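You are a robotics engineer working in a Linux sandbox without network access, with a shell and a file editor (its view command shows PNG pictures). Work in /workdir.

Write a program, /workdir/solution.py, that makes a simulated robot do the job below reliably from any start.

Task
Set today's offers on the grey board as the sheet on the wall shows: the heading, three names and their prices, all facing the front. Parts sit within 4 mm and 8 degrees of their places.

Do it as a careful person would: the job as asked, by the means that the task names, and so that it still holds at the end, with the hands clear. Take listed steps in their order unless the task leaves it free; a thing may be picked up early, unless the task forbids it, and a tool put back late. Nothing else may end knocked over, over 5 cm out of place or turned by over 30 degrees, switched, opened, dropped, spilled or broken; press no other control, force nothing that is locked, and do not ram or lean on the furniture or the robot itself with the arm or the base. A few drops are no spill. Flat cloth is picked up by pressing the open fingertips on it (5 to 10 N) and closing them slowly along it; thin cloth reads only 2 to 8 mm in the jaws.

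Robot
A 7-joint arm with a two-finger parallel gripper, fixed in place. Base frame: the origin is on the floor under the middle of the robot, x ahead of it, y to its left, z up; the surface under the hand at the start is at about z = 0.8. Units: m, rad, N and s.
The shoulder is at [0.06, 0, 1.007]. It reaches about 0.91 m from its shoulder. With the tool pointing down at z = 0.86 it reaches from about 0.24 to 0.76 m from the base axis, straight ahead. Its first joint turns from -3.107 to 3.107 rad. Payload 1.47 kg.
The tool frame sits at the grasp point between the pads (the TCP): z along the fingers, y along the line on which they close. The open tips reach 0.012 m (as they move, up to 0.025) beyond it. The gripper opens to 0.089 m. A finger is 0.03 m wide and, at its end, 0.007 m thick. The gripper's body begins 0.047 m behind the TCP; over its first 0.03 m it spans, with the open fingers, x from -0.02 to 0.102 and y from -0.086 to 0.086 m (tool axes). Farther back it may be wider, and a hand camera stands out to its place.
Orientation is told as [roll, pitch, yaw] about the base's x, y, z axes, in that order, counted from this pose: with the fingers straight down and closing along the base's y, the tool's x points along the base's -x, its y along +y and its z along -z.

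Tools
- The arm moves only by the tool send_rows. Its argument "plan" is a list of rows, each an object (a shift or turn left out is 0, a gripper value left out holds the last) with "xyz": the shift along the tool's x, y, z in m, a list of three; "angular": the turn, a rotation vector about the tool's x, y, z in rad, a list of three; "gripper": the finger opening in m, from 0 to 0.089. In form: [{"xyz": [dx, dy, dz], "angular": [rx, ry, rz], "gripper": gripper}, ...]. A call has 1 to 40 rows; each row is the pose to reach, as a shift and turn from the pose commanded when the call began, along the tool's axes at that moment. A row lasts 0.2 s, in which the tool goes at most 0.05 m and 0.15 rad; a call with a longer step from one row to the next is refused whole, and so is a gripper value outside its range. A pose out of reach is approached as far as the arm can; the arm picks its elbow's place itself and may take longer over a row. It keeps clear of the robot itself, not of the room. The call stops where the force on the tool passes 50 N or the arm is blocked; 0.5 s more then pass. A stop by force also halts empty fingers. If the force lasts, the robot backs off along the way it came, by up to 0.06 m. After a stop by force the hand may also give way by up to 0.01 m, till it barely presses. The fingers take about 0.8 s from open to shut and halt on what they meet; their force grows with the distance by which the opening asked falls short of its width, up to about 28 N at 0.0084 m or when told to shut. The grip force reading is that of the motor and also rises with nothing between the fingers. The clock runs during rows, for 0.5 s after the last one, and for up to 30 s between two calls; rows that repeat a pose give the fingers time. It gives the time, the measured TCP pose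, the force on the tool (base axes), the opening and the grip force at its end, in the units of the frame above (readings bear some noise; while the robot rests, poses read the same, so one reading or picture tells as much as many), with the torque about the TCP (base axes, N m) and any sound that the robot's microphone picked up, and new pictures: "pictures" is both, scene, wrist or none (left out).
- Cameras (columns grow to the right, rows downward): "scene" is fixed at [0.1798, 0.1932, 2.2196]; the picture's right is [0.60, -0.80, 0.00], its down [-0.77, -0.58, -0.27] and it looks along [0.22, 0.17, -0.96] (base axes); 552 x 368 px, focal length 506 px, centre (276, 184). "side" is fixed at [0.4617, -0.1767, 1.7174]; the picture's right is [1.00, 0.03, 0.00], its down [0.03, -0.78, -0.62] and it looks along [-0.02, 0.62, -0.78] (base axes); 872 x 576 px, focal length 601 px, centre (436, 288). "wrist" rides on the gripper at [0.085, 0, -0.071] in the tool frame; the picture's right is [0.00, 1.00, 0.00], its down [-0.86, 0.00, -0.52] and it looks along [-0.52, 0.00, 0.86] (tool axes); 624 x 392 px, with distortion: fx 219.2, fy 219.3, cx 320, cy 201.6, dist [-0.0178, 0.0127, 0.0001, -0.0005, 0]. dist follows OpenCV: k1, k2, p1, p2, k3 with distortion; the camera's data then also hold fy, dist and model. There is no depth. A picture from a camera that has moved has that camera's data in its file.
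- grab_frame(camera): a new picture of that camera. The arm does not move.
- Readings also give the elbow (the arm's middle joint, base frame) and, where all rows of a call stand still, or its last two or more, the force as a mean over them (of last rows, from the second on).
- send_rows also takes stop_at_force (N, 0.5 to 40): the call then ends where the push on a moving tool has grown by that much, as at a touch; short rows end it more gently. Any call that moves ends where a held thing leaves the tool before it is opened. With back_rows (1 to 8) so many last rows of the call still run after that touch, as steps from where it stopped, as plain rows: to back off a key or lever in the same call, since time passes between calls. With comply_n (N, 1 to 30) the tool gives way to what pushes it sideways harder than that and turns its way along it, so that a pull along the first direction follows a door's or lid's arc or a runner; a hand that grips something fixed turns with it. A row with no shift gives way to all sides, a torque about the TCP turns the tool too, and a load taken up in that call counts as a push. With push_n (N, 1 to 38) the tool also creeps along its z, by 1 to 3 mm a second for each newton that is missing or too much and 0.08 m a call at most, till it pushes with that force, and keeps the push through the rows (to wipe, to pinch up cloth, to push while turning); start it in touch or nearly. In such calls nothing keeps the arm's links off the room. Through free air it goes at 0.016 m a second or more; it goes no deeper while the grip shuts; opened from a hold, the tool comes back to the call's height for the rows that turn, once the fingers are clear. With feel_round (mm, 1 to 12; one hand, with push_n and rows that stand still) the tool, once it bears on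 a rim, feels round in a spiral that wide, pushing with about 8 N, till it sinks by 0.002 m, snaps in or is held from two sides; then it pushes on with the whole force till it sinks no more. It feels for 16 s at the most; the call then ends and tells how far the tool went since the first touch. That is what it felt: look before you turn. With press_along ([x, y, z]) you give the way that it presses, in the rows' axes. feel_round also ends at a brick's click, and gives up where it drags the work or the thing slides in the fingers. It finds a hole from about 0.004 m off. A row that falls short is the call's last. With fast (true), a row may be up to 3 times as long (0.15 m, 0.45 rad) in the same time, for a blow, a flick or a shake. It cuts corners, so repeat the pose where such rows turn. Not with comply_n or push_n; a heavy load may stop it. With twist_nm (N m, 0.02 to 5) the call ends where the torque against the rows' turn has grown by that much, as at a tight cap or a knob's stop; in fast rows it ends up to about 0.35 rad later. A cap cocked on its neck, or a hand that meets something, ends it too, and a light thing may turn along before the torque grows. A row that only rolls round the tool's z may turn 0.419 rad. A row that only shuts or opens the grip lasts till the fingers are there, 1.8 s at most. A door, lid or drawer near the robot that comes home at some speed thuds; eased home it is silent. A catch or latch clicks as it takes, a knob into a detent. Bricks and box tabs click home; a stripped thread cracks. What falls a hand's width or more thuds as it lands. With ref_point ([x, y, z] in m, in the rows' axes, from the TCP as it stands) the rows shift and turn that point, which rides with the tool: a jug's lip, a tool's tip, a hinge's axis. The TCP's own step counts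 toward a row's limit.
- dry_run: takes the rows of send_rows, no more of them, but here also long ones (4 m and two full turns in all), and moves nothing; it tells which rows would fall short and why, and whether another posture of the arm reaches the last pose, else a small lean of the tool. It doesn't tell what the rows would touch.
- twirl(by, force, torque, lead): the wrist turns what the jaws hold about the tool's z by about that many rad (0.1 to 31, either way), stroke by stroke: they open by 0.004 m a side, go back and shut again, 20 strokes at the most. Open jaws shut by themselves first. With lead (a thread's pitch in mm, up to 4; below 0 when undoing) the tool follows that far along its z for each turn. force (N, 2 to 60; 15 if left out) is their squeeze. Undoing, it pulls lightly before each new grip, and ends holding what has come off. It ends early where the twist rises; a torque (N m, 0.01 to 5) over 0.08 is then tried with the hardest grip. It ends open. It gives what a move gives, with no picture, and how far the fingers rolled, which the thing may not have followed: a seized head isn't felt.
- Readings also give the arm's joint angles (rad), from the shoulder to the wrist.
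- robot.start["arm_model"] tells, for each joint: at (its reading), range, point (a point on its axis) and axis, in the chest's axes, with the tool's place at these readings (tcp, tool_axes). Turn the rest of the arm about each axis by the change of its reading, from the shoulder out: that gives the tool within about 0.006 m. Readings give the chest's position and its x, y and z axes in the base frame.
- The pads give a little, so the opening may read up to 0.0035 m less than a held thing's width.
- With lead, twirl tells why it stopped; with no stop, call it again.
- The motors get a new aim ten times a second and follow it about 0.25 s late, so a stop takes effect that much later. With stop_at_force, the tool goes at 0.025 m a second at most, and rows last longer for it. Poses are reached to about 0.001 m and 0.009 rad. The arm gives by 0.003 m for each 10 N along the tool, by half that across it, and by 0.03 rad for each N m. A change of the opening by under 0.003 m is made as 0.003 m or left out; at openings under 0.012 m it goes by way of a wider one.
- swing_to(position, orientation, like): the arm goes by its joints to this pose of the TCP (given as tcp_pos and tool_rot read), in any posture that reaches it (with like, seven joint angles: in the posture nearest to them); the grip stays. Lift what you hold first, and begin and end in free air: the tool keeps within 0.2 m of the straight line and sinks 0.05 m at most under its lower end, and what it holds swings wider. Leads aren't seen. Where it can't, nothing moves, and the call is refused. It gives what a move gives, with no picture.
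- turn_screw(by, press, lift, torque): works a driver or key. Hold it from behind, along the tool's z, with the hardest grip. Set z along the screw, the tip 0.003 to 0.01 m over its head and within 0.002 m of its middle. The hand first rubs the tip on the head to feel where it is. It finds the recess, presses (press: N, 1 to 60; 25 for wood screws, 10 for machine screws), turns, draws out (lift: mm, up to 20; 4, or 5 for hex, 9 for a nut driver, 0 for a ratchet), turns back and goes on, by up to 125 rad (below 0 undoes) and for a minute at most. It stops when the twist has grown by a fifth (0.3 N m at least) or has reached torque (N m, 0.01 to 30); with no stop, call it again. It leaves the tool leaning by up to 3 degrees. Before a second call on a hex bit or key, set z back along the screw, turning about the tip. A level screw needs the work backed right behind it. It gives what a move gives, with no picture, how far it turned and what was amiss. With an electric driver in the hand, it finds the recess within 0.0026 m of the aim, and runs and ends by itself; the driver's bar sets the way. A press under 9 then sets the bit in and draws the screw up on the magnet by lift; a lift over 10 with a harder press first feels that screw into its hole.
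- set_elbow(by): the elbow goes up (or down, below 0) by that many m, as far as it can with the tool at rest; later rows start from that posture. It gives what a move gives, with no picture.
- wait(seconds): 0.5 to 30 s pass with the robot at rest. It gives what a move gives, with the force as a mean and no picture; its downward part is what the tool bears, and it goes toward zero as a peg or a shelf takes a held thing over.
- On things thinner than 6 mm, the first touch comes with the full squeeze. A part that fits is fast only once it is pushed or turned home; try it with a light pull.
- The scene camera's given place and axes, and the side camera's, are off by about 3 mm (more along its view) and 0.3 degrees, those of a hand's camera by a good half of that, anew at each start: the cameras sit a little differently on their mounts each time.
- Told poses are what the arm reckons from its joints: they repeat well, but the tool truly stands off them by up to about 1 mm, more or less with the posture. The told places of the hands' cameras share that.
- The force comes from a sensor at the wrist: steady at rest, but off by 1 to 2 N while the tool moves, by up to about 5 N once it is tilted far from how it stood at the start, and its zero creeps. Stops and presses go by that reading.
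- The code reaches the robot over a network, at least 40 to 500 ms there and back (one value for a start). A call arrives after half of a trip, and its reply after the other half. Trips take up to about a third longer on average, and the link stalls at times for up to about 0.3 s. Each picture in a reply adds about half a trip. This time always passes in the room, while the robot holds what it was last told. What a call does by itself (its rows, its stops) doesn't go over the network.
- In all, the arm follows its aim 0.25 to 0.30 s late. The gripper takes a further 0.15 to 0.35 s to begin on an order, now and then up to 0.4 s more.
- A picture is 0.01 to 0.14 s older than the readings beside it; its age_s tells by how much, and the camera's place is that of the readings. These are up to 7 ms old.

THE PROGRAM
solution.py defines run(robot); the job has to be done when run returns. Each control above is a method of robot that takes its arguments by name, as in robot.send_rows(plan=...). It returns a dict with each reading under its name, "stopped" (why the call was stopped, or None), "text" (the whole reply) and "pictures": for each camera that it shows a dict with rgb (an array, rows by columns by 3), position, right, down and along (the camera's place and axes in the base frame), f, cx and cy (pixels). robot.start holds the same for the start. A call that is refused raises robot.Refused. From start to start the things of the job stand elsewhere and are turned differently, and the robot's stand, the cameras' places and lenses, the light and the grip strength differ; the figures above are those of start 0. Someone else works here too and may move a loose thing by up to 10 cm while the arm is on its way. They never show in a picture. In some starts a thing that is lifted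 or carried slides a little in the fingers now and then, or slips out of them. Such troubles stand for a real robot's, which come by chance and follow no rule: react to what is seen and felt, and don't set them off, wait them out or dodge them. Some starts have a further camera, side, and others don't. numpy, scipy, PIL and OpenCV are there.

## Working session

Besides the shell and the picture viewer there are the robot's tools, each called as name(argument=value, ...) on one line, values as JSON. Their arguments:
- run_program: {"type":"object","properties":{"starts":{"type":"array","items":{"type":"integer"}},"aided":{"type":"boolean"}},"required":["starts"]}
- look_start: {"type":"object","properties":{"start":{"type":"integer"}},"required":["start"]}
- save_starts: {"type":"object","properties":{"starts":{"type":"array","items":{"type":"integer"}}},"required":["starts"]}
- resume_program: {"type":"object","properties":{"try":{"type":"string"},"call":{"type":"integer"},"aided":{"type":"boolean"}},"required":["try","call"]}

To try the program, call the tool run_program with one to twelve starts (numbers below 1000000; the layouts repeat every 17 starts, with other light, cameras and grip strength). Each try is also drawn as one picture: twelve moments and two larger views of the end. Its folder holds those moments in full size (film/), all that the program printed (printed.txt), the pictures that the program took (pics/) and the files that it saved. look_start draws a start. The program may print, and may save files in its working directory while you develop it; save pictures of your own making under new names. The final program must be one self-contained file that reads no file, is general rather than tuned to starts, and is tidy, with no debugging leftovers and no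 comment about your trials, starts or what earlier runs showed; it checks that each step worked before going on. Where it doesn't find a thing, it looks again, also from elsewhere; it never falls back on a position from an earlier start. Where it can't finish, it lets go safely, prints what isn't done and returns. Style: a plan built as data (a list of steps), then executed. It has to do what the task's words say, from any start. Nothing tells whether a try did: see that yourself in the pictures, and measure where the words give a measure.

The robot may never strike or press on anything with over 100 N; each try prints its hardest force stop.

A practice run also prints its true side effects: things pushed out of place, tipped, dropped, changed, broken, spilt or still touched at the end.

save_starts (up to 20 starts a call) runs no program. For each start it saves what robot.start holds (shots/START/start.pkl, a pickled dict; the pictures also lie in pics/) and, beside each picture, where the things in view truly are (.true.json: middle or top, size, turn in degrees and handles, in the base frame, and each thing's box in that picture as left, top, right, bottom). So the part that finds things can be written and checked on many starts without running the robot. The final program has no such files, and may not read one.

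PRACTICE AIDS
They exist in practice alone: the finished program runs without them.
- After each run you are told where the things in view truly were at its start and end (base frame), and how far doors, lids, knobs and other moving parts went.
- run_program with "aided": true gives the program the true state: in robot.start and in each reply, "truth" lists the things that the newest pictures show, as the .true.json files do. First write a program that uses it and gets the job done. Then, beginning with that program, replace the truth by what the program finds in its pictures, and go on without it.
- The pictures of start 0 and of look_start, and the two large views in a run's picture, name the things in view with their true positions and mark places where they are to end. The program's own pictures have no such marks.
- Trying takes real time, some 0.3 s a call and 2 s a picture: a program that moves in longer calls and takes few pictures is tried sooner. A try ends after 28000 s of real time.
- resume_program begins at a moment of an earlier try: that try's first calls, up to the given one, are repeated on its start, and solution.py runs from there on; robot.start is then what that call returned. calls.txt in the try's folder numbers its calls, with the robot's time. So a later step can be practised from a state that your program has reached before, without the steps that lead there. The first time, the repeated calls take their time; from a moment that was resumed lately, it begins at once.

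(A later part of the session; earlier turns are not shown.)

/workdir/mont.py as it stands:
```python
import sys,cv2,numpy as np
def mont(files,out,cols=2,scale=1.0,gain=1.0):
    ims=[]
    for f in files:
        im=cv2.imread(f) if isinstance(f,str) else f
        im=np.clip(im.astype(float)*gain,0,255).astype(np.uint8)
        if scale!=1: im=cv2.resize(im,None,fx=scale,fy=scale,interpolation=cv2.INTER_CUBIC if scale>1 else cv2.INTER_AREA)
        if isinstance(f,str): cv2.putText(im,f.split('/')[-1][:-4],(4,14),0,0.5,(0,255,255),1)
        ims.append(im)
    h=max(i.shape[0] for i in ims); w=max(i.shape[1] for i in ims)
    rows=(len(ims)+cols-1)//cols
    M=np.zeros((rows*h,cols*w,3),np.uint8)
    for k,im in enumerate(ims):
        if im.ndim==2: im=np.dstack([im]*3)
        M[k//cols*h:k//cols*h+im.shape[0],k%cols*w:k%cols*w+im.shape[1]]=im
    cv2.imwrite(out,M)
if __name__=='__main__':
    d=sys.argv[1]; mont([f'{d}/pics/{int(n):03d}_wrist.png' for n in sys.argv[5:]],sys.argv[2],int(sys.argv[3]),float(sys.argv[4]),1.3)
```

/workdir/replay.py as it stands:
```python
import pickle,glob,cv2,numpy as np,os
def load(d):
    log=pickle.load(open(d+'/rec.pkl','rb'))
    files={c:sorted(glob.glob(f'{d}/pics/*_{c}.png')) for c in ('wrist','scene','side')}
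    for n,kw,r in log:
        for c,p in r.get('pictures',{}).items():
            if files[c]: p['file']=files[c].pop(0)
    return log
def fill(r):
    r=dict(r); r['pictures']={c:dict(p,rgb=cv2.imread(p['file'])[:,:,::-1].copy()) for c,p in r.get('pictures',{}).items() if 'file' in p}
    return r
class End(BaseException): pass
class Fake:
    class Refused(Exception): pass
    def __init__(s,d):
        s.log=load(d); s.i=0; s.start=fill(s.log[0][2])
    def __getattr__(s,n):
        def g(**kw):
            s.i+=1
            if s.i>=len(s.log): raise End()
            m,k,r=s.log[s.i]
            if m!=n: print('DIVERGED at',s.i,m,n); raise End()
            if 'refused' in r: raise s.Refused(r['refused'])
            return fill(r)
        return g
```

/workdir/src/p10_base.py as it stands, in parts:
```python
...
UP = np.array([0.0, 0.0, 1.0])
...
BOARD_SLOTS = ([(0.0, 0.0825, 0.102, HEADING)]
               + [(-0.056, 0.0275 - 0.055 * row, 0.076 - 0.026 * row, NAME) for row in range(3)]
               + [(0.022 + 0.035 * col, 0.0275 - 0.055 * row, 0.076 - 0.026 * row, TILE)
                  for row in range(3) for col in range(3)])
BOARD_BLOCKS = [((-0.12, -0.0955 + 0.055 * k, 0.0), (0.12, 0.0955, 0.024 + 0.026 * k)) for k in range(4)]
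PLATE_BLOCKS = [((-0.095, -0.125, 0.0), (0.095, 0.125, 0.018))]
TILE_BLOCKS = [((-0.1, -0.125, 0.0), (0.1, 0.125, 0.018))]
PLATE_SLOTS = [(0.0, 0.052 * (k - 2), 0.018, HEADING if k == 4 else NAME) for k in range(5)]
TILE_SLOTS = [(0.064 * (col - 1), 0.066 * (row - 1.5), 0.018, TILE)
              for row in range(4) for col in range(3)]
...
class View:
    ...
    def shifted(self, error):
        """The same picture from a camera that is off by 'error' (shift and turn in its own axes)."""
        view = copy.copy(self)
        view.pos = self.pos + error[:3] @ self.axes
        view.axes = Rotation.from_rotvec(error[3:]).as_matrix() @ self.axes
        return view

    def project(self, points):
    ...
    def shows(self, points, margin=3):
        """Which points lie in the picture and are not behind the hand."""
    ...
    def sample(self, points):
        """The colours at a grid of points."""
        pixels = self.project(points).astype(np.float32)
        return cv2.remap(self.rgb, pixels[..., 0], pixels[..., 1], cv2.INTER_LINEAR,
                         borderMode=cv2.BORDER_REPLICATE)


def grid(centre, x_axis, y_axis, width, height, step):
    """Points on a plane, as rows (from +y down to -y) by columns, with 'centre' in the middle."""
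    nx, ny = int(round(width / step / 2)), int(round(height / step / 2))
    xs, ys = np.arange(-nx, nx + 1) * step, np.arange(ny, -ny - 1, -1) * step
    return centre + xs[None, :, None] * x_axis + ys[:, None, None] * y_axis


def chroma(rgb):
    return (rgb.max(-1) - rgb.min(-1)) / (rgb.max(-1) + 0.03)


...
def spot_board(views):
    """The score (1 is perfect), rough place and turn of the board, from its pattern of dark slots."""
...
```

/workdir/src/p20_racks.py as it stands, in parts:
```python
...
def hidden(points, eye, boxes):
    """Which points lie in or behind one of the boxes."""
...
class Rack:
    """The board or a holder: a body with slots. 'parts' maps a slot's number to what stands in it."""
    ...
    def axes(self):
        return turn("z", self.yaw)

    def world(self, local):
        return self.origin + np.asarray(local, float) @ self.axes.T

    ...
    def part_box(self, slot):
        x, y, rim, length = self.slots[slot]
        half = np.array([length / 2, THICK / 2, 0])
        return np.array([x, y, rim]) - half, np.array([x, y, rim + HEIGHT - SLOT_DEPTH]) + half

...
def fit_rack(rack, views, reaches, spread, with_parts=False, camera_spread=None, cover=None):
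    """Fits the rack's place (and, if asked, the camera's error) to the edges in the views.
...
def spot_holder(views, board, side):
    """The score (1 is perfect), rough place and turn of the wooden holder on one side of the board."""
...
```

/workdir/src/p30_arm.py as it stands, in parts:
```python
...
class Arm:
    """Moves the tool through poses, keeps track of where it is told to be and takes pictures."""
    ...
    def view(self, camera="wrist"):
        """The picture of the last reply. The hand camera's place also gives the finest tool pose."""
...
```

View /workdir/tmp/a.png

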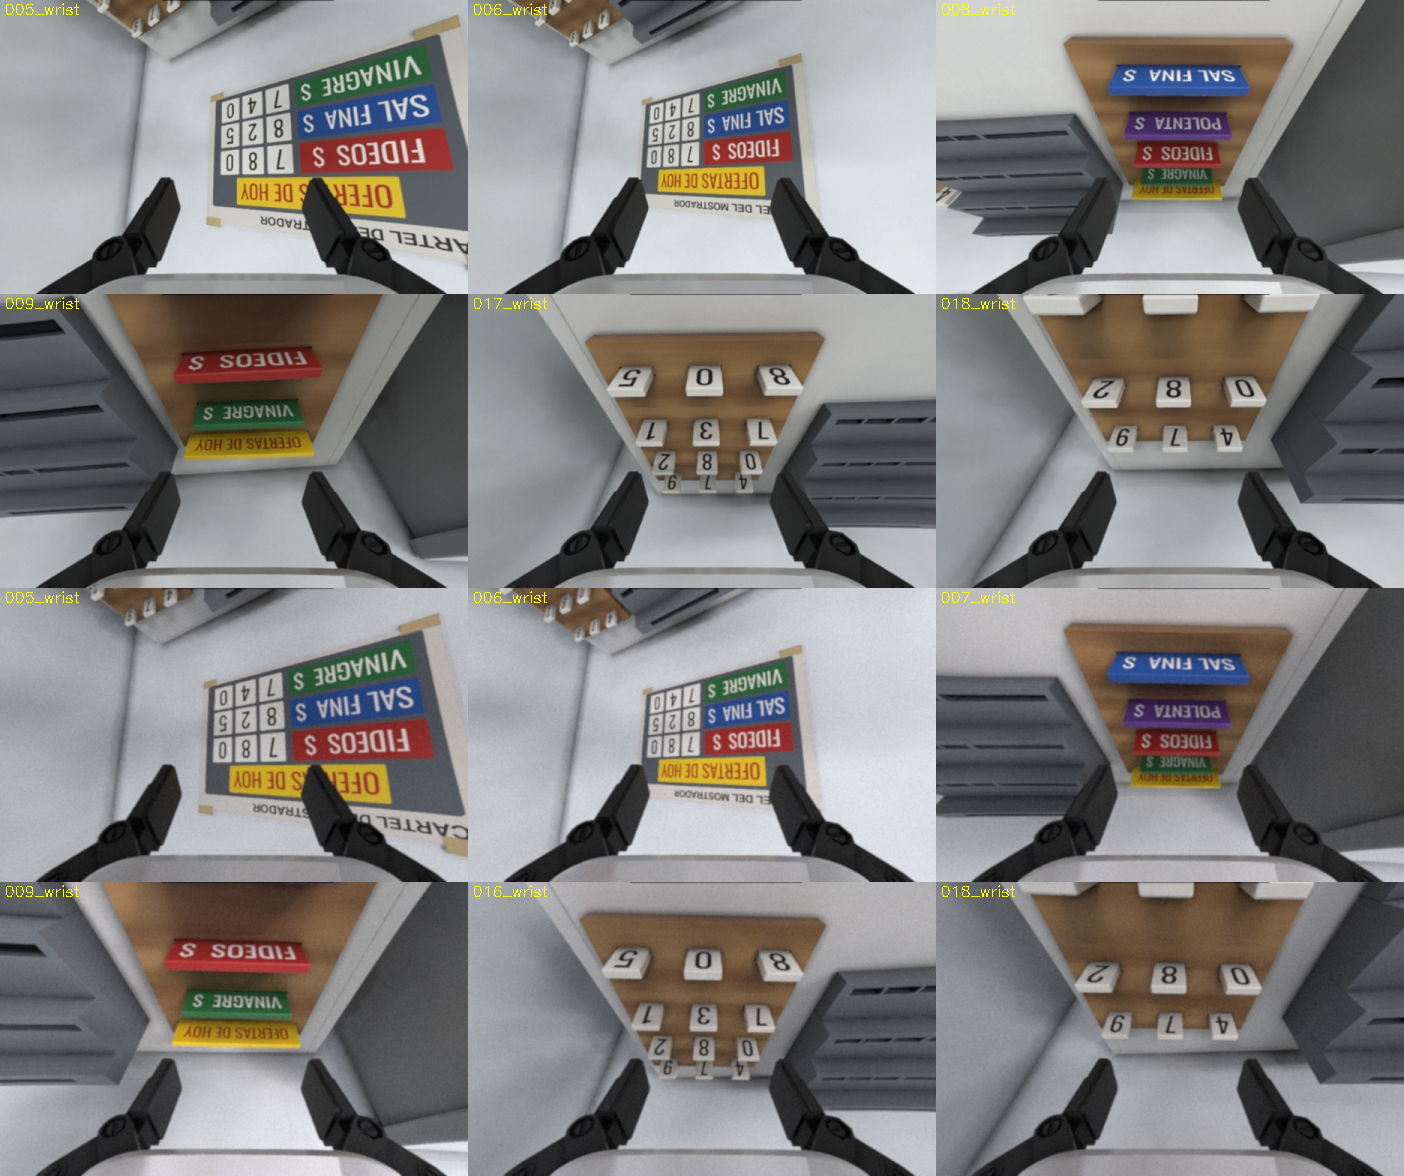

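```bash
cd /workdir; cat > src/p25_read.py <<'E'


# ---------------------------------------------------------------- reading the sheet and the parts

def blobs(mask, least_area):
    """The boxes (left, top, width, height) of the solid, oblong patches in a mask."""
    stats = cv2.connectedComponentsWithStats(binary_fill_holes(mask).astype(np.uint8), connectivity=4)[2]
    return [box[:4] for box in stats[1:] if box[4] > max(least_area, 0.75 * box[2] * box[3])]


def wall_points(board, back, step):
    return grid(board.world([0, back, 0.4]), board.axes[:, 0], UP, 0.9, 0.5, step)


def wall_distance(views, board):
    """How far the sheet hangs behind the board's middle: where two views of it agree."""
    def disagreement(back):
        points = wall_points(board, back, 0.004)
        one, other = (view.sample(points) for view in views)
        coloured = np.maximum(chroma(one), chroma(other)) > 0.35
        coloured &= views[0].shows(points) & views[1].shows(points)
        return np.abs(one - other)[coloured].mean() if coloured.sum() > 300 else np.inf
    rough = min(np.arange(0.1, 0.4, 0.008), key=disagreement)
    return min(rough + np.arange(-0.007, 0.0075, 0.001), key=disagreement)


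def read_sheet(views, board, back):
    """The pictures of the sheet's fields in the order of the board's slots, or None."""
    points = wall_points(board, back, 0.001)
    seen = [view.shows(points) / np.linalg.norm(points - view.pos, axis=-1) ** 4 for view in views]
    sheet = sum(view.sample(points) * weight[..., None] for view, weight in zip(views, seen))
    sheet = (sheet / np.maximum(sum(seen), 1e-9)[..., None]).astype(np.float32)
    coloured = cv2.morphologyEx((chroma(sheet) > 0.33).astype(np.uint8), cv2.MORPH_OPEN, np.ones((2, 2)))
    bars = sorted((box for box in blobs(coloured, 3000) if box[2] > 2 * box[3]), key=lambda box: box[1])
    if len(bars) != 4:
        return None
    boxes = list(bars)
    for left, top, width, height in bars[1:]:
        band = sheet[top:top + height, left + width:left + width + 4 * height].mean(2)
        for level in np.linspace(0.85, 0.55, 7) * np.percentile(band, 90):
            light = binary_fill_holes(np.pad(band > level, ((1, 1), (0, 0))))[1:-1]
            cells = sorted((box for box in blobs(light, 0.4 * height ** 2) if box[2] < height), key=lambda box: box[0])
            if len(cells) >= 3 and np.ptp([cell[2] for cell in cells[:3]]) < 0.12 * height:
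                break
        else:
            return None
        boxes += [(left + width + cell[0], top, cell[2], height) for cell in cells[:3]]
    return [sheet[top:top + height, left:left + width] for left, top, width, height in boxes]


def face_of(rack, slot, views):
    """The picture of the front of the part in a slot, from the view that shows it best, or None."""
    low, high = rack.part_box(slot)
    local = grid(np.array([(low[0] + high[0]) / 2, low[1], (low[2] + high[2]) / 2]), np.eye(3)[0], UP,
                 high[0] - low[0], high[2] - low[2], 0.0006)
    points, others = rack.world(local), [rack.part_box(other) for other in rack.parts if other != slot]

    def worth(view):
        eye = rack.local(view.pos)
        clear = view.shows(points[::4, ::4]).ravel() & ~hidden(local[::4, ::4].reshape(-1, 3), eye, others)
        corners = view.project(points[[0, 0, -1, -1], [0, -1, -1, 0]]).astype(np.float32)
        return (eye[1] < low[1]) * clear.mean() ** 6 * cv2.contourArea(corners)
    best = max(views, key=worth)
    return best.sample(points) if worth(best) > 60 else None


def lettering(picture):
    """A field's or a face's ground colour, and how much each point differs from it, 36 rows high."""
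    size = (int(round(36 * picture.shape[1] / picture.shape[0])), 36)
    picture = cv2.GaussianBlur(cv2.resize(picture, size, interpolation=cv2.INTER_AREA), (0, 0), 0.6)
    frame = np.concatenate([picture[3:5, 3:-3], picture[-5:-3, 3:-3]]).reshape(-1, 3)
    ground = np.median(frame, 0)
    return ground / ground.sum(), np.linalg.norm(picture - ground, axis=2).astype(np.float32)


def likeness(wanted, face):
    """How well a part's face agrees with a field of the sheet in colour and lettering (1 is perfect)."""
    if face is None:
        return -1.0
    (colour, pattern), (face_colour, ink) = lettering(wanted), lettering(face)
    pattern, ink = pattern[3:-3, 3:-3], np.pad(ink[2:-2, 2:-2], 7, constant_values=np.percentile(ink, 25))
    best = -1.0
    for stretch in np.linspace(0.92, 1.08, 5 if wanted.shape[1] < wanted.shape[0] else 17):
        size = (int(round((face.shape[1] / face.shape[0] * 36 - 6) * stretch)), pattern.shape[0])
        best = max(best, cv2.matchTemplate(ink, cv2.resize(pattern, size), cv2.TM_CCOEFF_NORMED).max())
    return best - 2 * max(0.0, np.abs(colour - face_colour).sum() - 0.15)
E
cat > t7.py <<'E'
import sys,time
exec(''.join(open(f'src/{f}.py').read() for f in ('p10_base','p20_racks','p25_read','p30_arm')))
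from replay import *
from mont import mont
np.set_printoptions(precision=2,suppress=True,linewidth=200)
class R: pass
out=[]
for s in (4,9,6):
    log=load(f'runs/006_start{s}')
    r=R(); r.start=fill(log[0][2]); arm=Arm(r)
    sv=[arm.view('scene'),arm.view()]
    sc,at,yaw=spot_board(sv); board=Rack(BOARD_SLOTS,BOARD_BLOCKS,at,yaw)
    V=[]
    for n,kw,rep in log[1:]:
        if 'wrist' in rep['pictures']:
            arm.reply=fill(rep); V.append(arm.view())
            if 'scene' in rep['pictures']: sv.append(arm.view('scene'))
    board,_,_=fit_rack(board,[V[0]],(8,5,3,2),(0.01,0.01,0.003,0.03))
    board,err,share=fit_rack(board,[V[i] for i in (0,1,2,8,9)],(5,3,2,2),(0.01,0.01,0.001,0.03),camera_spread=(0.003,)*3+(0.004,)*3)
    V=[v.shifted(err) for v in V]
    t=time.time()
    back=wall_distance(V[3:5],board); print('wall',back,time.time()-t)
    F=read_sheet(V[3:5],board,back); print([f.shape[:2] for f in F],time.time()-t)
    faces=[]
    for side,top,fr in ((-1,V[7],V[5:7]),(1,V[10],V[11:13])):
        sc,at,yaw=spot_holder([top,sv[0],V[0]],board,side)
        res=[]
        for sl,bl in ((PLATE_SLOTS,PLATE_BLOCKS),(TILE_SLOTS,TILE_BLOCKS)):
            H=Rack(sl,bl,at-0.018*UP,yaw,{k:1 for k in range(len(sl))})
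            H,_,share=fit_rack(H,[top],(8,5,3,2),(0.01,0.01,0.001,0.05),with_parts=True)
            res.append((share,H))
        print(sc,[r[0] for r in res]); H=max(res,key=lambda r:r[0])[1]
        H2,_,share=fit_rack(H,[top]+fr,(3,2),(0.01,0.01,0.001,0.05),with_parts=True)
        print((H2.origin-H.origin)*1000,np.degrees(H2.yaw-H.yaw),share,H2.origin,np.degrees(H2.yaw))
        faces+=[face_of(H2,k,fr) for k in H2.parts]
    M=np.array([[likeness(f,g) if (f.shape[1]>f.shape[0])==(g.shape[1]>g.shape[0]) else 0 for g in faces] for f in F])
    print(M[:4,:5]); print('  8    0    5    7    3    1    0    8    2    4    7    9'); print(M[4:,5:]); print(time.time()-t)
    for L in (F,faces):
        row=np.hstack([cv2.resize(f,(int(f.shape[1]*50/f.shape[0]),50)) for f in L]); out.append((row[:,:,::-1]*200).clip(0,255).astype(np.uint8))
mont(out,'tmp/a.png',1)
E
python3 t7.py
```

```text
wall 0.18500000000000008 0.7401602268218994
[(58, 261), (55, 179), (56, 180), (54, 178), (55, 48), (55, 48), (55, 48), (56, 48), (56, 48), (56, 47), (54, 48), (54, 48), (54, 48)] 1.0172743797302246
0.7422068119049072 [np.float64(0.9851851851851852), np.float64(0.4634146341463415)]
[0.13 0.23 0.08] 0.024422449327121572 0.9759358288770054 [0.38 0.46 0.8 ] -41.70064703651471
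0.708981990814209 [np.float64(0.4148148148148148), np.float64(0.9817073170731707)]
[-0.    0.13  0.  ] -0.026150819850203597 0.9621749408983451 [0.74 0.09 0.8 ] -55.46004375588148
[[-1.09 -0.81 -0.28 -0.36  0.72]
 [-1.05 -0.42  0.92 -0.87 -0.28]
 [ 0.89  0.25 -1.17 -0.24 -1.31]
 [-0.22 -0.39 -0.96  0.86 -0.56]]
  8    0    5    7    3    1    0    8    2    4    7    9
[[0.26 0.39 0.36 0.7  0.36 0.46 0.39 0.29 0.32 0.44 0.48 0.43]
 [0.52 0.47 0.47 0.39 0.49 0.45 0.48 0.58 0.38 0.42 0.4  0.53]
 [0.48 0.59 0.44 0.43 0.46 0.5  0.57 0.54 0.38 0.45 0.39 0.57]
 [0.5  0.47 0.48 0.41 0.46 0.45 0.48 0.57 0.4  0.44 0.4  0.53]
 [0.3  0.34 0.36 0.34 0.39 0.36 0.38 0.32 0.48 0.38 0.32 0.38]
 [0.51 0.47 0.39 0.38 0.52 0.39 0.46 0.57 0.3  0.41 0.33 0.58]
 [0.25 0.37 0.35 0.69 0.35 0.44 0.38 0.29 0.29 0.43 0.44 0.42]
 [0.37 0.46 0.46 0.36 0.49 0.49 0.47 0.38 0.41 0.66 0.35 0.42]
 [0.46 0.59 0.43 0.41 0.46 0.49 0.55 0.53 0.37 0.44 0.39 0.57]]
1.9374244213104248
wall 0.18600000000000008 0.7378389835357666
[(58, 262), (56, 180), (57, 179), (53, 178), (56, 47), (56, 48), (56, 47), (57, 47), (57, 48), (57, 47), (53, 47), (53, 47), (53, 47)] 1.0106074810028076
0.7336832880973816 [np.float64(0.9777777777777777), np.float64(0.35365853658536583)]
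[ 0.53 -0.02  0.39] -0.009054749456337255 0.9764397905759162 [0.37 0.51 0.8 ] -49.48518588909137
0.7016039490699768 [np.float64(0.2932330827067669), np.float64(0.9534883720930233)]
[ 0.28 -0.15  0.42] -0.016334520498416442 0.9357798165137615 [0.73 0.14 0.8 ] -46.01149976245288
[[-1.04 -0.72 -0.21 -0.27  0.52]
 [-0.96 -0.31  0.95 -0.71 -0.29]
 [ 0.94  0.32 -1.09 -0.19 -1.28]
 [-0.17 -0.27 -0.87  0.88 -0.54]]
  8    0    5    7    3    1    0    8    2    4    7    9
[[0.46 0.33 0.39 0.48 0.36 0.52 0.34 0.34 0.46 0.44 0.74 0.43]
 [0.49 0.49 0.52 0.38 0.46 0.46 0.5  0.47 0.46 0.43 0.37 0.52]
 [0.49 0.47 0.47 0.4  0.46 0.52 0.51 0.48 0.45 0.45 0.41 0.54]
 [0.49 0.49 0.52 0.39 0.47 0.47 0.51 0.48 0.47 0.43 0.38 0.53]
 [0.43 0.43 0.43 0.3  0.32 0.36 0.41 0.41 0.41 0.41 0.41 0.35]
 [0.48 0.48 0.42 0.36 0.43 0.44 0.48 0.43 0.42 0.39 0.34 0.51]
 [0.48 0.31 0.4  0.43 0.36 0.53 0.34 0.34 0.45 0.45 0.74 0.42]
 [0.51 0.46 0.55 0.41 0.42 0.53 0.48 0.4  0.48 0.64 0.38 0.38]
 [0.47 0.45 0.47 0.39 0.47 0.54 0.47 0.49 0.44 0.47 0.4  0.54]]
1.9259498119354248
wall 0.18500000000000008 0.7509260177612305
[(58, 262), (56, 180), (57, 180), (53, 177), (56, 48), (56, 48), (56, 47), (57, 48), (57, 48), (57, 48), (53, 47), (53, 47), (53, 48)] 1.023542881011963
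0.62810218334198 [np.float64(0.9473684210526315), np.float64(0.3202247191011236)]
[0.22 0.01 0.27] 0.02238900304492809 0.9658792650918635 [0.24 0.46 0.8 ] -46.27691607822412
0.6994859576225281 [np.float64(0.37777777777777777), np.float64(0.9476744186046512)]
[0.13 0.01 0.51] -0.015900614850304057 0.9398148148148148 [0.6  0.08 0.8 ] -48.89446214896936
[[-1.02 -0.72 -0.15 -0.23  0.47]
 [-0.92 -0.28  0.9  -0.63 -0.2 ]
 [ 0.93  0.32 -0.96 -0.12 -1.16]
 [-0.14 -0.23 -0.71  0.89 -0.43]]
  8    0    5    7    3    1    0    8    2    4    7    9
[[0.43 0.4  0.47 0.49 0.38 0.46 0.41 0.42 0.64 0.48 0.47 0.44]
 [0.5  0.5  0.56 0.39 0.44 0.45 0.52 0.49 0.51 0.44 0.41 0.56]
 [0.48 0.47 0.46 0.38 0.45 0.51 0.51 0.46 0.46 0.46 0.44 0.55]
 [0.5  0.5  0.58 0.41 0.46 0.47 0.53 0.52 0.53 0.45 0.43 0.58]
 [0.42 0.42 0.42 0.31 0.37 0.38 0.4  0.45 0.55 0.45 0.35 0.41]
 [0.48 0.5  0.49 0.39 0.41 0.41 0.5  0.46 0.48 0.4  0.36 0.45]
 [0.46 0.43 0.49 0.42 0.38 0.39 0.37 0.44 0.65 0.45 0.37 0.39]
 [0.53 0.51 0.66 0.45 0.49 0.42 0.49 0.51 0.6  0.53 0.43 0.5 ]
 [0.48 0.47 0.47 0.36 0.44 0.51 0.5  0.47 0.46 0.46 0.41 0.56]]
1.9565937519073486
```

View /workdir/tmp/a.png

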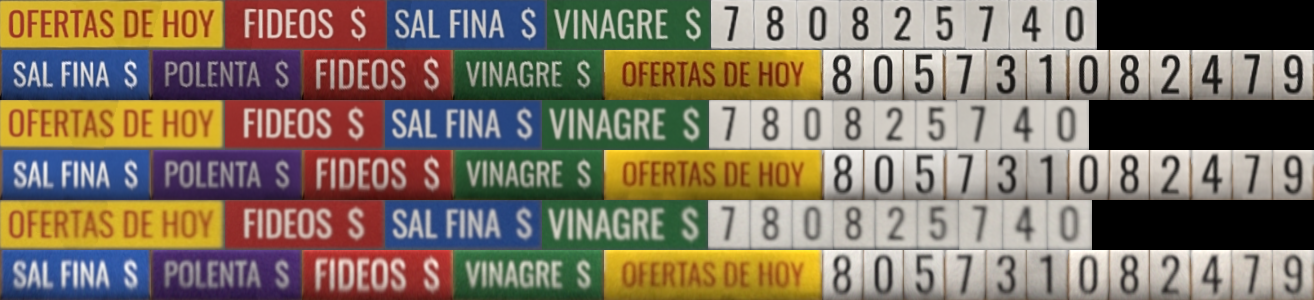

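```bash
cd /workdir; python3 - <<'E'
s=open('src/p25_read.py').read()
i=s.index('def lettering')
s=s[:i]+'''def lettering(picture, columns):
    """A field's or a face's ground colour, and its lettering, centred and brought to a set size."""
    size = (int(round(48 * picture.shape[1] / picture.shape[0])), 48)
    picture = cv2.resize(picture, size, interpolation=cv2.INTER_AREA)[2:-2, 5:-5]
    ground = np.median(picture.reshape(-1, 3), 0)
    light = cv2.GaussianBlur(picture[..., 1], (0, 0), 0.8)
    dark_ink = np.percentile(light, [3, 97]).mean() < np.median(light)
    ink = cv2.morphologyEx(light, cv2.MORPH_BLACKHAT if dark_ink else cv2.MORPH_TOPHAT, np.ones((3, 17), np.uint8))
    weight = np.clip(ink - 0.35 * np.percentile(ink, 98), 1e-9, None)
    axes = []
    for profile, count in ((weight.sum(1), 32), (weight.sum(0), columns)):
        places = np.arange(len(profile))
        middle = np.average(places, weights=profile)
        spread = np.sqrt(np.average((places - middle) ** 2, weights=profile))
        axes.append(middle + spread * np.linspace(-2.1, 2.1, count))
    return ground / ground.sum(), map_coordinates(ink, np.meshgrid(*axes, indexing="ij"), order=1)


def likeness(wanted, face):
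    """How well a part's face agrees with a field of the sheet in colour and lettering (1 is perfect)."""
    if face is None:
        return -1.0
    columns = 120 if wanted.shape[1] > wanted.shape[0] else 20
    (colour, pattern), (face_colour, ink) = lettering(wanted, columns), lettering(face, columns)
    agreement = cv2.matchTemplate(np.pad(ink, 2, mode="edge"), pattern, cv2.TM_CCOEFF_NORMED).max()
    return agreement - 2 * max(0.0, np.abs(colour - face_colour).sum() - 0.2)
'''
open('src/p25_read.py','w').write(s)
E
python3 t7.py | grep -v '^wall\|^\[(\|np.float'
```

```text
[0.13 0.23 0.08] 0.024422449327121572 0.9759358288770054 [0.38 0.46 0.8 ] -41.70064703651471
[-0.    0.13  0.  ] -0.026150819850203597 0.9621749408983451 [0.74 0.09 0.8 ] -55.46004375588148
[[-1.08 -0.79 -0.19 -0.38  0.92]
 [-1.05 -0.26  0.93 -0.68 -0.17]
 [ 0.98  0.25 -1.06 -0.2  -1.15]
 [-0.3  -0.24 -0.83  0.92 -0.55]]
  8    0    5    7    3    1    0    8    2    4    7    9
[[0.36 0.24 0.14 0.99 0.49 0.66 0.24 0.34 0.66 0.3  0.98 0.36]
 [0.96 0.81 0.74 0.32 0.81 0.44 0.81 0.97 0.37 0.42 0.34 0.79]
 [0.78 0.95 0.74 0.26 0.65 0.36 0.96 0.79 0.47 0.45 0.26 0.85]
 [0.96 0.82 0.74 0.32 0.79 0.43 0.82 0.97 0.36 0.41 0.33 0.79]
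 [0.56 0.44 0.32 0.64 0.67 0.48 0.46 0.56 0.75 0.31 0.66 0.55]
 [0.62 0.64 0.9  0.22 0.64 0.41 0.65 0.65 0.37 0.31 0.21 0.69]
 [0.35 0.23 0.14 0.97 0.48 0.66 0.23 0.35 0.65 0.31 0.98 0.35]
 [0.46 0.56 0.37 0.27 0.42 0.6  0.58 0.47 0.44 0.94 0.24 0.58]
 [0.78 0.96 0.76 0.25 0.62 0.36 0.96 0.79 0.47 0.44 0.25 0.84]]
1.8284549713134766
[ 0.53 -0.02  0.39] -0.009054749456337255 0.9764397905759162 [0.37 0.51 0.8 ] -49.48518588909137
[ 0.28 -0.15  0.42] -0.016334520498416442 0.9357798165137615 [0.73 0.14 0.8 ] -46.01149976245288
[[-1.05 -0.74 -0.17 -0.32  0.3 ]
 [-0.95 -0.25  0.95 -0.57 -0.06]
 [ 0.95  0.36 -0.94 -0.02 -0.95]
 [-0.27 -0.03 -0.65  0.89 -0.37]]
  8    0    5    7    3    1    0    8    2    4    7    9
[[0.37 0.23 0.12 0.96 0.49 0.68 0.2  0.36 0.64 0.36 0.96 0.3 ]
 [0.88 0.71 0.74 0.33 0.74 0.46 0.73 0.87 0.36 0.42 0.34 0.75]
 [0.73 0.87 0.71 0.24 0.57 0.42 0.88 0.73 0.47 0.46 0.25 0.79]
 [0.93 0.75 0.73 0.34 0.75 0.46 0.77 0.92 0.41 0.45 0.36 0.77]
 [0.57 0.38 0.28 0.66 0.62 0.5  0.38 0.54 0.74 0.25 0.68 0.44]
 [0.53 0.56 0.86 0.13 0.52 0.48 0.57 0.54 0.36 0.32 0.14 0.61]
 [0.36 0.23 0.11 0.97 0.5  0.67 0.21 0.36 0.62 0.41 0.99 0.3 ]
 [0.43 0.46 0.35 0.26 0.46 0.74 0.47 0.44 0.47 0.89 0.27 0.55]
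 [0.74 0.88 0.7  0.18 0.51 0.36 0.9  0.75 0.43 0.44 0.2  0.81]]
1.8710768222808838
[0.22 0.01 0.27] 0.02238900304492809 0.9658792650918635 [0.24 0.46 0.8 ] -46.27691607822412
[0.13 0.01 0.51] -0.015900614850304057 0.9398148148148148 [0.6  0.08 0.8 ] -48.89446214896936
[[-1.04 -0.71 -0.05 -0.22  0.25]
 [-0.93 -0.36  0.92 -0.43  0.08]
 [ 0.14  0.12 -0.68  0.04 -0.87]
 [-0.45 -0.24 -0.42  0.27 -0.25]]
  8    0    5    7    3    1    0    8    2    4    7    9
[[0.38 0.23 0.13 0.97 0.49 0.69 0.23 0.39 0.63 0.35 0.96 0.29]
 [0.84 0.66 0.68 0.37 0.68 0.45 0.67 0.86 0.39 0.4  0.36 0.67]
 [0.68 0.82 0.66 0.26 0.43 0.41 0.83 0.67 0.49 0.45 0.26 0.73]
 [0.85 0.69 0.69 0.37 0.68 0.46 0.7  0.86 0.38 0.42 0.36 0.69]
 [0.54 0.34 0.24 0.7  0.53 0.51 0.34 0.51 0.72 0.24 0.68 0.35]
 [0.47 0.53 0.78 0.16 0.39 0.53 0.53 0.5  0.4  0.41 0.16 0.5 ]
 [0.38 0.25 0.11 0.98 0.49 0.68 0.25 0.39 0.62 0.41 0.98 0.29]
 [0.43 0.41 0.38 0.33 0.46 0.78 0.41 0.41 0.48 0.92 0.33 0.54]
 [0.69 0.83 0.67 0.2  0.4  0.37 0.85 0.68 0.48 0.4  0.21 0.74]]
1.8987617492675781
```

```bash
cd /workdir; python3 - <<'E'
s=open('src/p25_read.py').read()
i=s.index('def lettering'); j=s.index('def likeness')
s=s[:i]+'''def lettering(picture, columns):
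    """A field's or a face's ground colour, and its lettering, centred and brought to a set size."""
    size = (int(round(48 * picture.shape[1] / picture.shape[0])), 48)
    picture = cv2.resize(picture, size, interpolation=cv2.INTER_AREA)[2:-2, 4:-4]
    ground = np.median(picture[[1, 2, -3, -2]].reshape(-1, 3), 0)
    light = np.pad(cv2.GaussianBlur(picture[..., 1], (0, 0), 0.8), 8, mode="edge")
    lift = cv2.MORPH_BLACKHAT if chroma(ground) < 0.3 or ground[1] > 0.7 * ground.max() > 0.4 else cv2.MORPH_TOPHAT
    lift = cv2.MORPH_BLACKHAT if picture[10:-10, :, 1].mean() < ground[1] else cv2.MORPH_TOPHAT
    ink = cv2.morphologyEx(light, lift, np.ones((17, 17), np.uint8))[8:-8, 8:-8]
    weight = np.clip(ink - 0.35 * np.percentile(ink, 98), 1e-9, None)
    axes = []
    for profile, count in ((weight.sum(1), 32), (weight.sum(0), columns)):
        places = np.arange(len(profile))
        middle = np.average(places, weights=profile)
        spread = np.sqrt(np.average((places - middle) ** 2, weights=profile))
        axes.append(middle + spread * np.linspace(-2.1, 2.1, count))
    return ground / ground.sum(), map_coordinates(ink, np.meshgrid(*axes, indexing="ij"), order=1)


'''+s[j:]
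s=s.replace('''    lift = cv2.MORPH_BLACKHAT if chroma(ground) < 0.3 or ground[1] > 0.7 * ground.max() > 0.4 else cv2.MORPH_TOPHAT
''','')
open('src/p25_read.py','w').write(s)
t=open('t7.py').read()
t=t.replace("for L in (F,faces):","for L in (F,faces):\n        out.append(np.hstack([(lambda a:(a/a.max()*255).clip(0,255).astype(np.uint8))(cv2.resize(lettering(f,120 if f.shape[1]>f.shape[0] else 20)[1],None,fx=1.5,fy=1.5)) for f in L]))\n    for L in ():")
open('t7.py','w').write(t)
E
python3 t7.py | grep -v '^wall\|^\[(\|np.float'
```

```text
[0.13 0.23 0.08] 0.024422449327121572 0.9759358288770054 [0.38 0.46 0.8 ] -41.70064703651471
[-0.    0.13  0.  ] -0.026150819850203597 0.9621749408983451 [0.74 0.09 0.8 ] -55.46004375588148
[[-1.06 -0.75 -0.28 -0.36  0.92]
 [-1.05 -0.22  0.96 -0.77 -0.28]
 [ 0.99  0.29 -1.17 -0.14 -1.2 ]
 [-0.29 -0.28 -0.94  0.97 -0.51]]
  8    0    5    7    3    1    0    8    2    4    7    9
[[0.5  0.26 0.63 0.5  0.45 0.54 0.26 0.35 0.31 0.28 0.63 0.36]
 [0.35 0.81 0.44 0.26 0.43 0.54 0.8  0.97 0.53 0.47 0.35 0.78]
 [0.45 0.96 0.43 0.2  0.51 0.49 0.95 0.79 0.46 0.5  0.25 0.81]
 [0.35 0.83 0.43 0.26 0.41 0.53 0.81 0.97 0.5  0.46 0.34 0.79]
 [0.48 0.44 0.54 0.25 0.44 0.47 0.45 0.55 0.28 0.3  0.43 0.49]
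 [0.43 0.64 0.28 0.26 0.4  0.54 0.64 0.63 0.52 0.41 0.27 0.64]
 [0.5  0.26 0.63 0.53 0.45 0.55 0.25 0.36 0.32 0.29 0.65 0.35]
 [0.6  0.52 0.59 0.34 0.66 0.61 0.53 0.42 0.57 0.97 0.4  0.56]
 [0.46 0.96 0.43 0.18 0.53 0.49 0.94 0.78 0.47 0.5  0.24 0.8 ]]
1.8907434940338135
[ 0.53 -0.02  0.39] -0.009054749456337255 0.9764397905759162 [0.37 0.51 0.8 ] -49.48518588909137
[ 0.28 -0.15  0.42] -0.016334520498416442 0.9357798165137615 [0.73 0.14 0.8 ] -46.01149976245288
[[-0.98 -0.68 -0.16 -0.29  0.94]
 [-0.93 -0.13  0.93 -0.61 -0.16]
 [ 0.95  0.34 -1.06 -0.09 -1.1 ]
 [-0.12 -0.19 -0.84  0.94 -0.46]]
  8    0    5    7    3    1    0    8    2    4    7    9
[[0.55 0.62 0.65 0.46 0.41 0.71 0.61 0.57 0.49 0.3  0.71 0.34]
 [0.37 0.69 0.44 0.29 0.42 0.47 0.68 0.4  0.45 0.45 0.45 0.74]
 [0.53 0.67 0.47 0.17 0.59 0.42 0.66 0.54 0.38 0.53 0.42 0.72]
 [0.36 0.69 0.42 0.29 0.42 0.47 0.68 0.39 0.45 0.47 0.46 0.76]
 [0.55 0.58 0.59 0.26 0.44 0.5  0.56 0.57 0.36 0.33 0.52 0.39]
 [0.48 0.62 0.31 0.31 0.42 0.48 0.6  0.46 0.46 0.41 0.37 0.57]
 [0.55 0.63 0.66 0.49 0.41 0.73 0.62 0.57 0.52 0.31 0.75 0.36]
 [0.69 0.67 0.67 0.34 0.73 0.54 0.69 0.7  0.57 0.95 0.56 0.59]
 [0.52 0.67 0.46 0.22 0.57 0.43 0.65 0.53 0.41 0.52 0.42 0.73]]
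1.8813824653625488
[0.22 0.01 0.27] 0.02238900304492809 0.9658792650918635 [0.24 0.46 0.8 ] -46.27691607822412
[0.13 0.01 0.51] -0.015900614850304057 0.9398148148148148 [0.6  0.08 0.8 ] -48.89446214896936
[[-0.94 -0.64 -0.12 -0.23  0.31]
 [-0.85 -0.11  0.97 -0.58 -0.14]
 [ 0.44  0.3  -1.02 -0.04 -1.07]
 [-0.28 -0.21 -0.79  0.92 -0.39]]
  8    0    5    7    3    1    0    8    2    4    7    9
[[0.58 0.65 0.65 0.51 0.4  0.62 0.27 0.6  0.55 0.35 0.25 0.62]
 [0.37 0.68 0.43 0.33 0.43 0.36 0.66 0.36 0.42 0.44 0.26 0.54]
 [0.53 0.66 0.45 0.2  0.61 0.29 0.81 0.53 0.38 0.54 0.21 0.53]
 [0.41 0.68 0.44 0.31 0.45 0.35 0.69 0.41 0.4  0.47 0.24 0.57]
 [0.59 0.58 0.62 0.3  0.44 0.33 0.36 0.61 0.38 0.36 0.07 0.59]
 [0.53 0.64 0.29 0.35 0.42 0.47 0.54 0.5  0.49 0.46 0.45 0.55]
 [0.58 0.68 0.65 0.54 0.42 0.66 0.29 0.6  0.59 0.38 0.3  0.64]
 [0.75 0.73 0.68 0.42 0.76 0.39 0.47 0.75 0.61 0.93 0.32 0.82]
 [0.56 0.67 0.47 0.24 0.62 0.28 0.78 0.57 0.4  0.53 0.26 0.54]]
1.9186067581176758
```

View /workdir/tmp/a.png

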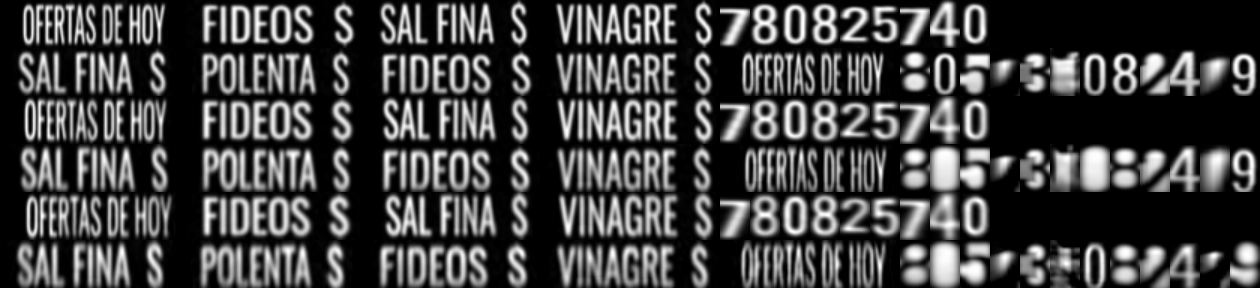

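```bash
cd /workdir; python3 - <<'E'
s=open('src/p25_read.py').read()
i=s.index('def lettering')
s=s[:i]+'''def lettering(picture, dark_ink, columns):
    """A field's or a face's ground colour, and its lettering, centred and brought to a set size."""
    size = (int(round(48 * picture.shape[1] / picture.shape[0])), 48)
    picture = cv2.resize(picture, size, interpolation=cv2.INTER_AREA)[2:-2, 4:-4]
    light = np.pad(cv2.GaussianBlur(picture[..., 1], (0, 0), 0.8), 8, mode="edge")
    ink = cv2.morphologyEx(light, cv2.MORPH_BLACKHAT if dark_ink else cv2.MORPH_TOPHAT,
                           np.ones((17, 17), np.uint8))[8:-8, 8:-8]
    ground = np.median(picture[ink <= np.percentile(ink, 40)], 0)
    weight = np.clip(ink - 0.35 * np.percentile(ink, 98), 1e-9, None)
    axes = []
    for profile, count in ((weight.sum(1), 32), (weight.sum(0), columns)):
        places = np.arange(len(profile))
        middle = np.average(places, weights=profile)
        spread = np.sqrt(np.average((places - middle) ** 2, weights=profile))
        axes.append(middle + spread * np.linspace(-2.1, 2.1, count))
    return ground / ground.sum(), map_coordinates(ink, np.meshgrid(*axes, indexing="ij"), order=1)


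def likeness(wanted, face):
    """How well a part's face agrees with a field of the sheet in colour and lettering (1 is perfect)."""
    if face is None:
        return -1.0
    columns = 120 if wanted.shape[1] > wanted.shape[0] else 20
    rows = wanted[:, 4:-4, 1].mean(1)
    dark_ink = np.median(rows[12:-12]) < np.median(rows[[3, 4, 5, -6, -5, -4]])
    (colour, pattern), (face_colour, ink) = (lettering(each, dark_ink, columns) for each in (wanted, face))
    ink = np.pad(ink, ((2, 2), (columns // 10,) * 2), mode="edge")
    agreement = max(cv2.matchTemplate(ink, cv2.resize(pattern, (width, 32)), cv2.TM_CCOEFF_NORMED).max()
                    for width in range(int(0.95 * columns), int(1.05 * columns) + 1))
    return agreement - 2 * max(0.0, np.abs(colour - face_colour).sum() - 0.2)
'''
open('src/p25_read.py','w').write(s)
t=open('t7.py').read()
t=t.replace("lettering(f,120","lettering(f,True,120")
open('t7.py','w').write(t)
E
python3 t7.py | grep -v '^wall\|^\[(\|np.float'
```

```text
[0.13 0.23 0.08] 0.024422449327121572 0.9759358288770054 [0.38 0.46 0.8 ] -41.70064703651471
[-0.    0.13  0.  ] -0.026150819850203597 0.9621749408983451 [0.74 0.09 0.8 ] -55.46004375588148
[[-0.96 -0.66 -0.15 -0.26  0.96]
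 [-0.96 -0.2   0.99 -0.69 -0.06]
 [ 0.99  0.36 -1.03 -0.11 -1.09]
 [-0.09 -0.2  -0.8   0.98 -0.37]]
  8    0    5    7    3    1    0    8    2    4    7    9
[[0.39 0.27 0.24 0.97 0.54 0.68 0.27 0.37 0.67 0.3  0.97 0.38]
 [0.95 0.81 0.75 0.33 0.8  0.48 0.8  0.97 0.5  0.47 0.33 0.8 ]
 [0.77 0.96 0.72 0.3  0.68 0.41 0.95 0.79 0.48 0.51 0.3  0.82]
 [0.96 0.83 0.75 0.31 0.78 0.47 0.81 0.97 0.5  0.47 0.31 0.81]
 [0.57 0.44 0.37 0.63 0.67 0.49 0.45 0.55 0.83 0.34 0.64 0.5 ]
 [0.6  0.64 0.91 0.26 0.66 0.46 0.64 0.63 0.31 0.42 0.28 0.64]
 [0.39 0.27 0.23 0.97 0.53 0.68 0.26 0.38 0.66 0.31 0.97 0.36]
 [0.44 0.52 0.36 0.2  0.34 0.5  0.53 0.43 0.23 0.97 0.19 0.57]
 [0.76 0.96 0.74 0.3  0.69 0.41 0.94 0.78 0.45 0.51 0.3  0.83]]
2.0791749954223633
[ 0.53 -0.02  0.39] -0.009054749456337255 0.9764397905759162 [0.37 0.51 0.8 ] -49.48518588909137
[ 0.28 -0.15  0.42] -0.016334520498416442 0.9357798165137615 [0.73 0.14 0.8 ] -46.01149976245288
[[-0.98 -0.65 -0.11 -0.23  0.94]
 [-0.88 -0.14  0.97 -0.6  -0.04]
 [ 0.98  0.37 -0.96 -0.08 -1.04]
 [-0.07 -0.11 -0.74  0.98 -0.33]]
  8    0    5    7    3    1    0    8    2    4    7    9
[[0.42 0.27 0.22 0.96 0.54 0.7  0.26 0.41 0.67 0.32 0.98 0.35]
 [0.87 0.72 0.73 0.36 0.75 0.5  0.74 0.86 0.37 0.46 0.36 0.74]
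 [0.71 0.85 0.68 0.3  0.62 0.47 0.87 0.7  0.49 0.53 0.3  0.72]
 [0.89 0.75 0.73 0.38 0.76 0.51 0.77 0.89 0.4  0.48 0.38 0.77]
 [0.58 0.39 0.32 0.65 0.63 0.52 0.4  0.55 0.67 0.35 0.66 0.4 ]
 [0.53 0.56 0.86 0.22 0.56 0.53 0.58 0.53 0.37 0.42 0.23 0.57]
 [0.42 0.28 0.23 0.98 0.56 0.72 0.27 0.41 0.69 0.33 0.98 0.38]
 [0.43 0.47 0.38 0.27 0.33 0.6  0.48 0.44 0.34 0.95 0.25 0.59]
 [0.7  0.86 0.67 0.27 0.56 0.46 0.86 0.69 0.5  0.53 0.27 0.73]]
2.0650768280029297
[0.22 0.01 0.27] 0.02238900304492809 0.9658792650918635 [0.24 0.46 0.8 ] -46.27691607822412
[0.13 0.01 0.51] -0.015900614850304057 0.9398148148148148 [0.6  0.08 0.8 ] -48.89446214896936
[[-0.99 -0.61 -0.   -0.19  0.92]
 [-0.86 -0.12  0.97 -0.54 -0.08]
 [ 0.97  0.41 -0.89 -0.03 -1.  ]
 [-0.07 -0.09 -0.64  0.96 -0.36]]
  8    0    5    7    3    1    0    8    2    4    7    9
[[0.44 0.3  0.23 0.98 0.54 0.73 0.3  0.45 0.68 0.36 0.98 0.37]
 [0.81 0.65 0.69 0.38 0.66 0.5  0.66 0.81 0.34 0.44 0.38 0.65]
 [0.66 0.81 0.63 0.33 0.46 0.47 0.81 0.65 0.52 0.54 0.32 0.69]
 [0.82 0.68 0.69 0.38 0.67 0.5  0.69 0.82 0.35 0.48 0.38 0.65]
 [0.56 0.36 0.26 0.69 0.54 0.54 0.36 0.52 0.64 0.39 0.66 0.34]
 [0.5  0.54 0.81 0.27 0.47 0.58 0.54 0.5  0.38 0.48 0.26 0.51]
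 [0.45 0.32 0.25 0.98 0.56 0.74 0.32 0.46 0.68 0.38 0.98 0.38]
 [0.42 0.46 0.39 0.28 0.38 0.65 0.47 0.42 0.36 0.93 0.29 0.59]
 [0.65 0.8  0.6  0.34 0.43 0.49 0.81 0.64 0.54 0.53 0.33 0.67]]
2.075411081314087
```

```bash
cd /workdir; python3 - <<'E'
s=open('src/p25_read.py').read()
i=s.index('def lettering')
s=s[:i]+'''def lettering(picture, dark_ink):
    """A field's or a face's ground colour and its lettering, at 48 rows to its height."""
    size = (int(round(48 * picture.shape[1] / picture.shape[0])), 48)
    picture = cv2.resize(picture, size, interpolation=cv2.INTER_AREA)[2:-2, 5:-5]
    light = np.pad(cv2.GaussianBlur(picture[..., 1], (0, 0), 0.7), 8, mode="edge")
    ink = cv2.morphologyEx(light, cv2.MORPH_BLACKHAT if dark_ink else cv2.MORPH_TOPHAT,
                           np.ones((17, 17), np.uint8))[8:-8, 8:-8]
    ground = np.median(picture[ink <= np.percentile(ink, 40)], 0)
    return ground / ground.sum(), np.pad(ink, 8)


def strokes(ink, blur):
    band = cv2.GaussianBlur(ink, (0, 0), blur) - cv2.GaussianBlur(ink, (0, 0), 5)
    return band / (np.linalg.norm(band) + 1e-9)


def likeness(wanted, face):
    """How well a part's face agrees with a field of the sheet in colour and lettering (1 is perfect)."""
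    if face is None:
        return -1.0
    rows = wanted[:, 4:-4, 1].mean(1)
    dark_ink = np.median(rows[12:-12]) < np.median(rows[[3, 4, 5, -6, -5, -4]])
    (colour, pattern), (face_colour, ink) = lettering(wanted, dark_ink), lettering(face, dark_ink)
    margins = [(int(0.25 * size),) * 2 for size in pattern.shape]
    inks = [np.pad(strokes(ink, blur), margins) for blur in (1.0, 1.8, 2.6)]
    agreement = 0.0
    for width in range(int(0.8 * pattern.shape[1]), int(1.3 * pattern.shape[1]), 2):
        size = (width, int(round(width * pattern.shape[0] / pattern.shape[1])))
        if size[0] <= inks[0].shape[1]:
            scaled = strokes(cv2.resize(pattern, size), 1.0)
            agreement = max(agreement, *(cv2.matchTemplate(each, scaled, cv2.TM_CCORR).max() for each in inks))
    return agreement - 2 * max(0.0, np.abs(colour - face_colour).sum() - 0.2)
'''
open('src/p25_read.py','w').write(s)
t=open('t7.py').read()
t=t.replace("lettering(f,True,120 if f.shape[1]>f.shape[0] else 20)[1],None,fx=1.5,fy=1.5","lettering(f,True)[1],None,fx=1.5,fy=1.5").replace("for f in L]))","for f in L if f.shape[1]<f.shape[0]]))")
open('t7.py','w').write(t)
E
python3 t7.py | grep -v '^wall\|^\[(\|np.float'
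```

```text
[0.13 0.23 0.08] 0.024422449327121572 0.9759358288770054 [0.38 0.46 0.8 ] -41.70064703651471
[-0.    0.13  0.  ] -0.026150819850203597 0.9621749408983451 [0.74 0.09 0.8 ] -55.46004375588148
[[-1.01 -0.67 -0.2  -0.26  0.95]
 [-1.02 -0.37  0.99 -0.78 -0.2 ]
 [ 0.99  0.36 -1.16 -0.22 -1.13]
 [-0.2  -0.3  -0.89  0.97 -0.43]]
  8    0    5    7    3    1    0    8    2    4    7    9
[[0.41 0.54 0.44 0.99 0.55 0.72 0.54 0.42 0.57 0.43 0.98 0.55]
 [0.99 0.8  0.76 0.41 0.86 0.52 0.79 0.97 0.56 0.53 0.4  0.81]
 [0.82 0.98 0.71 0.53 0.73 0.6  0.98 0.82 0.53 0.52 0.52 0.86]
 [0.98 0.81 0.74 0.41 0.86 0.53 0.81 0.98 0.56 0.52 0.4  0.82]
 [0.57 0.45 0.39 0.53 0.69 0.44 0.47 0.58 0.97 0.48 0.54 0.57]
 [0.76 0.68 0.96 0.43 0.73 0.46 0.69 0.76 0.44 0.46 0.43 0.74]
 [0.4  0.53 0.43 0.98 0.54 0.72 0.53 0.41 0.57 0.43 0.98 0.55]
 [0.46 0.5  0.48 0.44 0.44 0.66 0.5  0.47 0.44 0.98 0.44 0.57]
 [0.79 0.97 0.72 0.52 0.73 0.6  0.98 0.81 0.54 0.52 0.51 0.86]]
6.131770610809326
[ 0.53 -0.02  0.39] -0.009054749456337255 0.9764397905759162 [0.37 0.51 0.8 ] -49.48518588909137
[ 0.28 -0.15  0.42] -0.016334520498416442 0.9357798165137615 [0.73 0.14 0.8 ] -46.01149976245288
[[-0.99 -0.66 -0.19 -0.28  0.94]
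 [-1.   -0.35  0.97 -0.76 -0.17]
 [ 0.98  0.35 -1.11 -0.2  -1.1 ]
 [-0.19 -0.23 -0.86  0.96 -0.4 ]]
  8    0    5    7    3    1    0    8    2    4    7    9
[[0.42 0.53 0.45 0.97 0.58 0.74 0.54 0.43 0.59 0.44 0.98 0.57]
 [0.95 0.74 0.77 0.38 0.82 0.5  0.77 0.97 0.55 0.53 0.4  0.82]
 [0.81 0.96 0.73 0.51 0.75 0.6  0.97 0.83 0.54 0.58 0.52 0.87]
 [0.97 0.78 0.77 0.4  0.84 0.53 0.78 0.96 0.55 0.55 0.41 0.83]
 [0.56 0.41 0.39 0.56 0.68 0.48 0.43 0.55 0.92 0.51 0.56 0.58]
 [0.71 0.64 0.97 0.38 0.69 0.44 0.67 0.74 0.43 0.47 0.39 0.76]
 [0.42 0.53 0.44 0.98 0.59 0.74 0.55 0.43 0.6  0.44 0.99 0.57]
 [0.44 0.48 0.49 0.44 0.5  0.71 0.49 0.47 0.41 0.98 0.44 0.59]
 [0.78 0.95 0.69 0.51 0.71 0.58 0.97 0.8  0.57 0.55 0.51 0.84]]
6.069806337356567
[0.22 0.01 0.27] 0.02238900304492809 0.9658792650918635 [0.24 0.46 0.8 ] -46.27691607822412
[0.13 0.01 0.51] -0.015900614850304057 0.9398148148148148 [0.6  0.08 0.8 ] -48.89446214896936
[[-1.   -0.64 -0.13 -0.26  0.92]
 [-1.01 -0.33  0.97 -0.7  -0.15]
 [ 0.97  0.35 -1.04 -0.17 -1.02]
 [-0.21 -0.21 -0.8   0.98 -0.4 ]]
  8    0    5    7    3    1    0    8    2    4    7    9
[[0.43 0.53 0.47 0.99 0.61 0.75 0.55 0.43 0.62 0.48 0.99 0.6 ]
 [0.91 0.7  0.75 0.38 0.81 0.48 0.7  0.94 0.56 0.53 0.38 0.79]
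 [0.78 0.95 0.72 0.53 0.72 0.58 0.96 0.79 0.57 0.59 0.53 0.86]
 [0.94 0.71 0.75 0.39 0.81 0.5  0.71 0.94 0.56 0.54 0.41 0.8 ]
 [0.55 0.4  0.4  0.6  0.65 0.49 0.39 0.54 0.92 0.5  0.59 0.57]
 [0.68 0.63 0.95 0.4  0.65 0.42 0.63 0.72 0.44 0.52 0.4  0.74]
 [0.44 0.54 0.47 0.99 0.62 0.77 0.55 0.44 0.63 0.48 0.99 0.61]
 [0.45 0.46 0.49 0.47 0.55 0.72 0.47 0.45 0.41 0.97 0.49 0.58]
 [0.76 0.94 0.7  0.51 0.7  0.58 0.94 0.77 0.6  0.54 0.52 0.84]]
6.052761077880859
```

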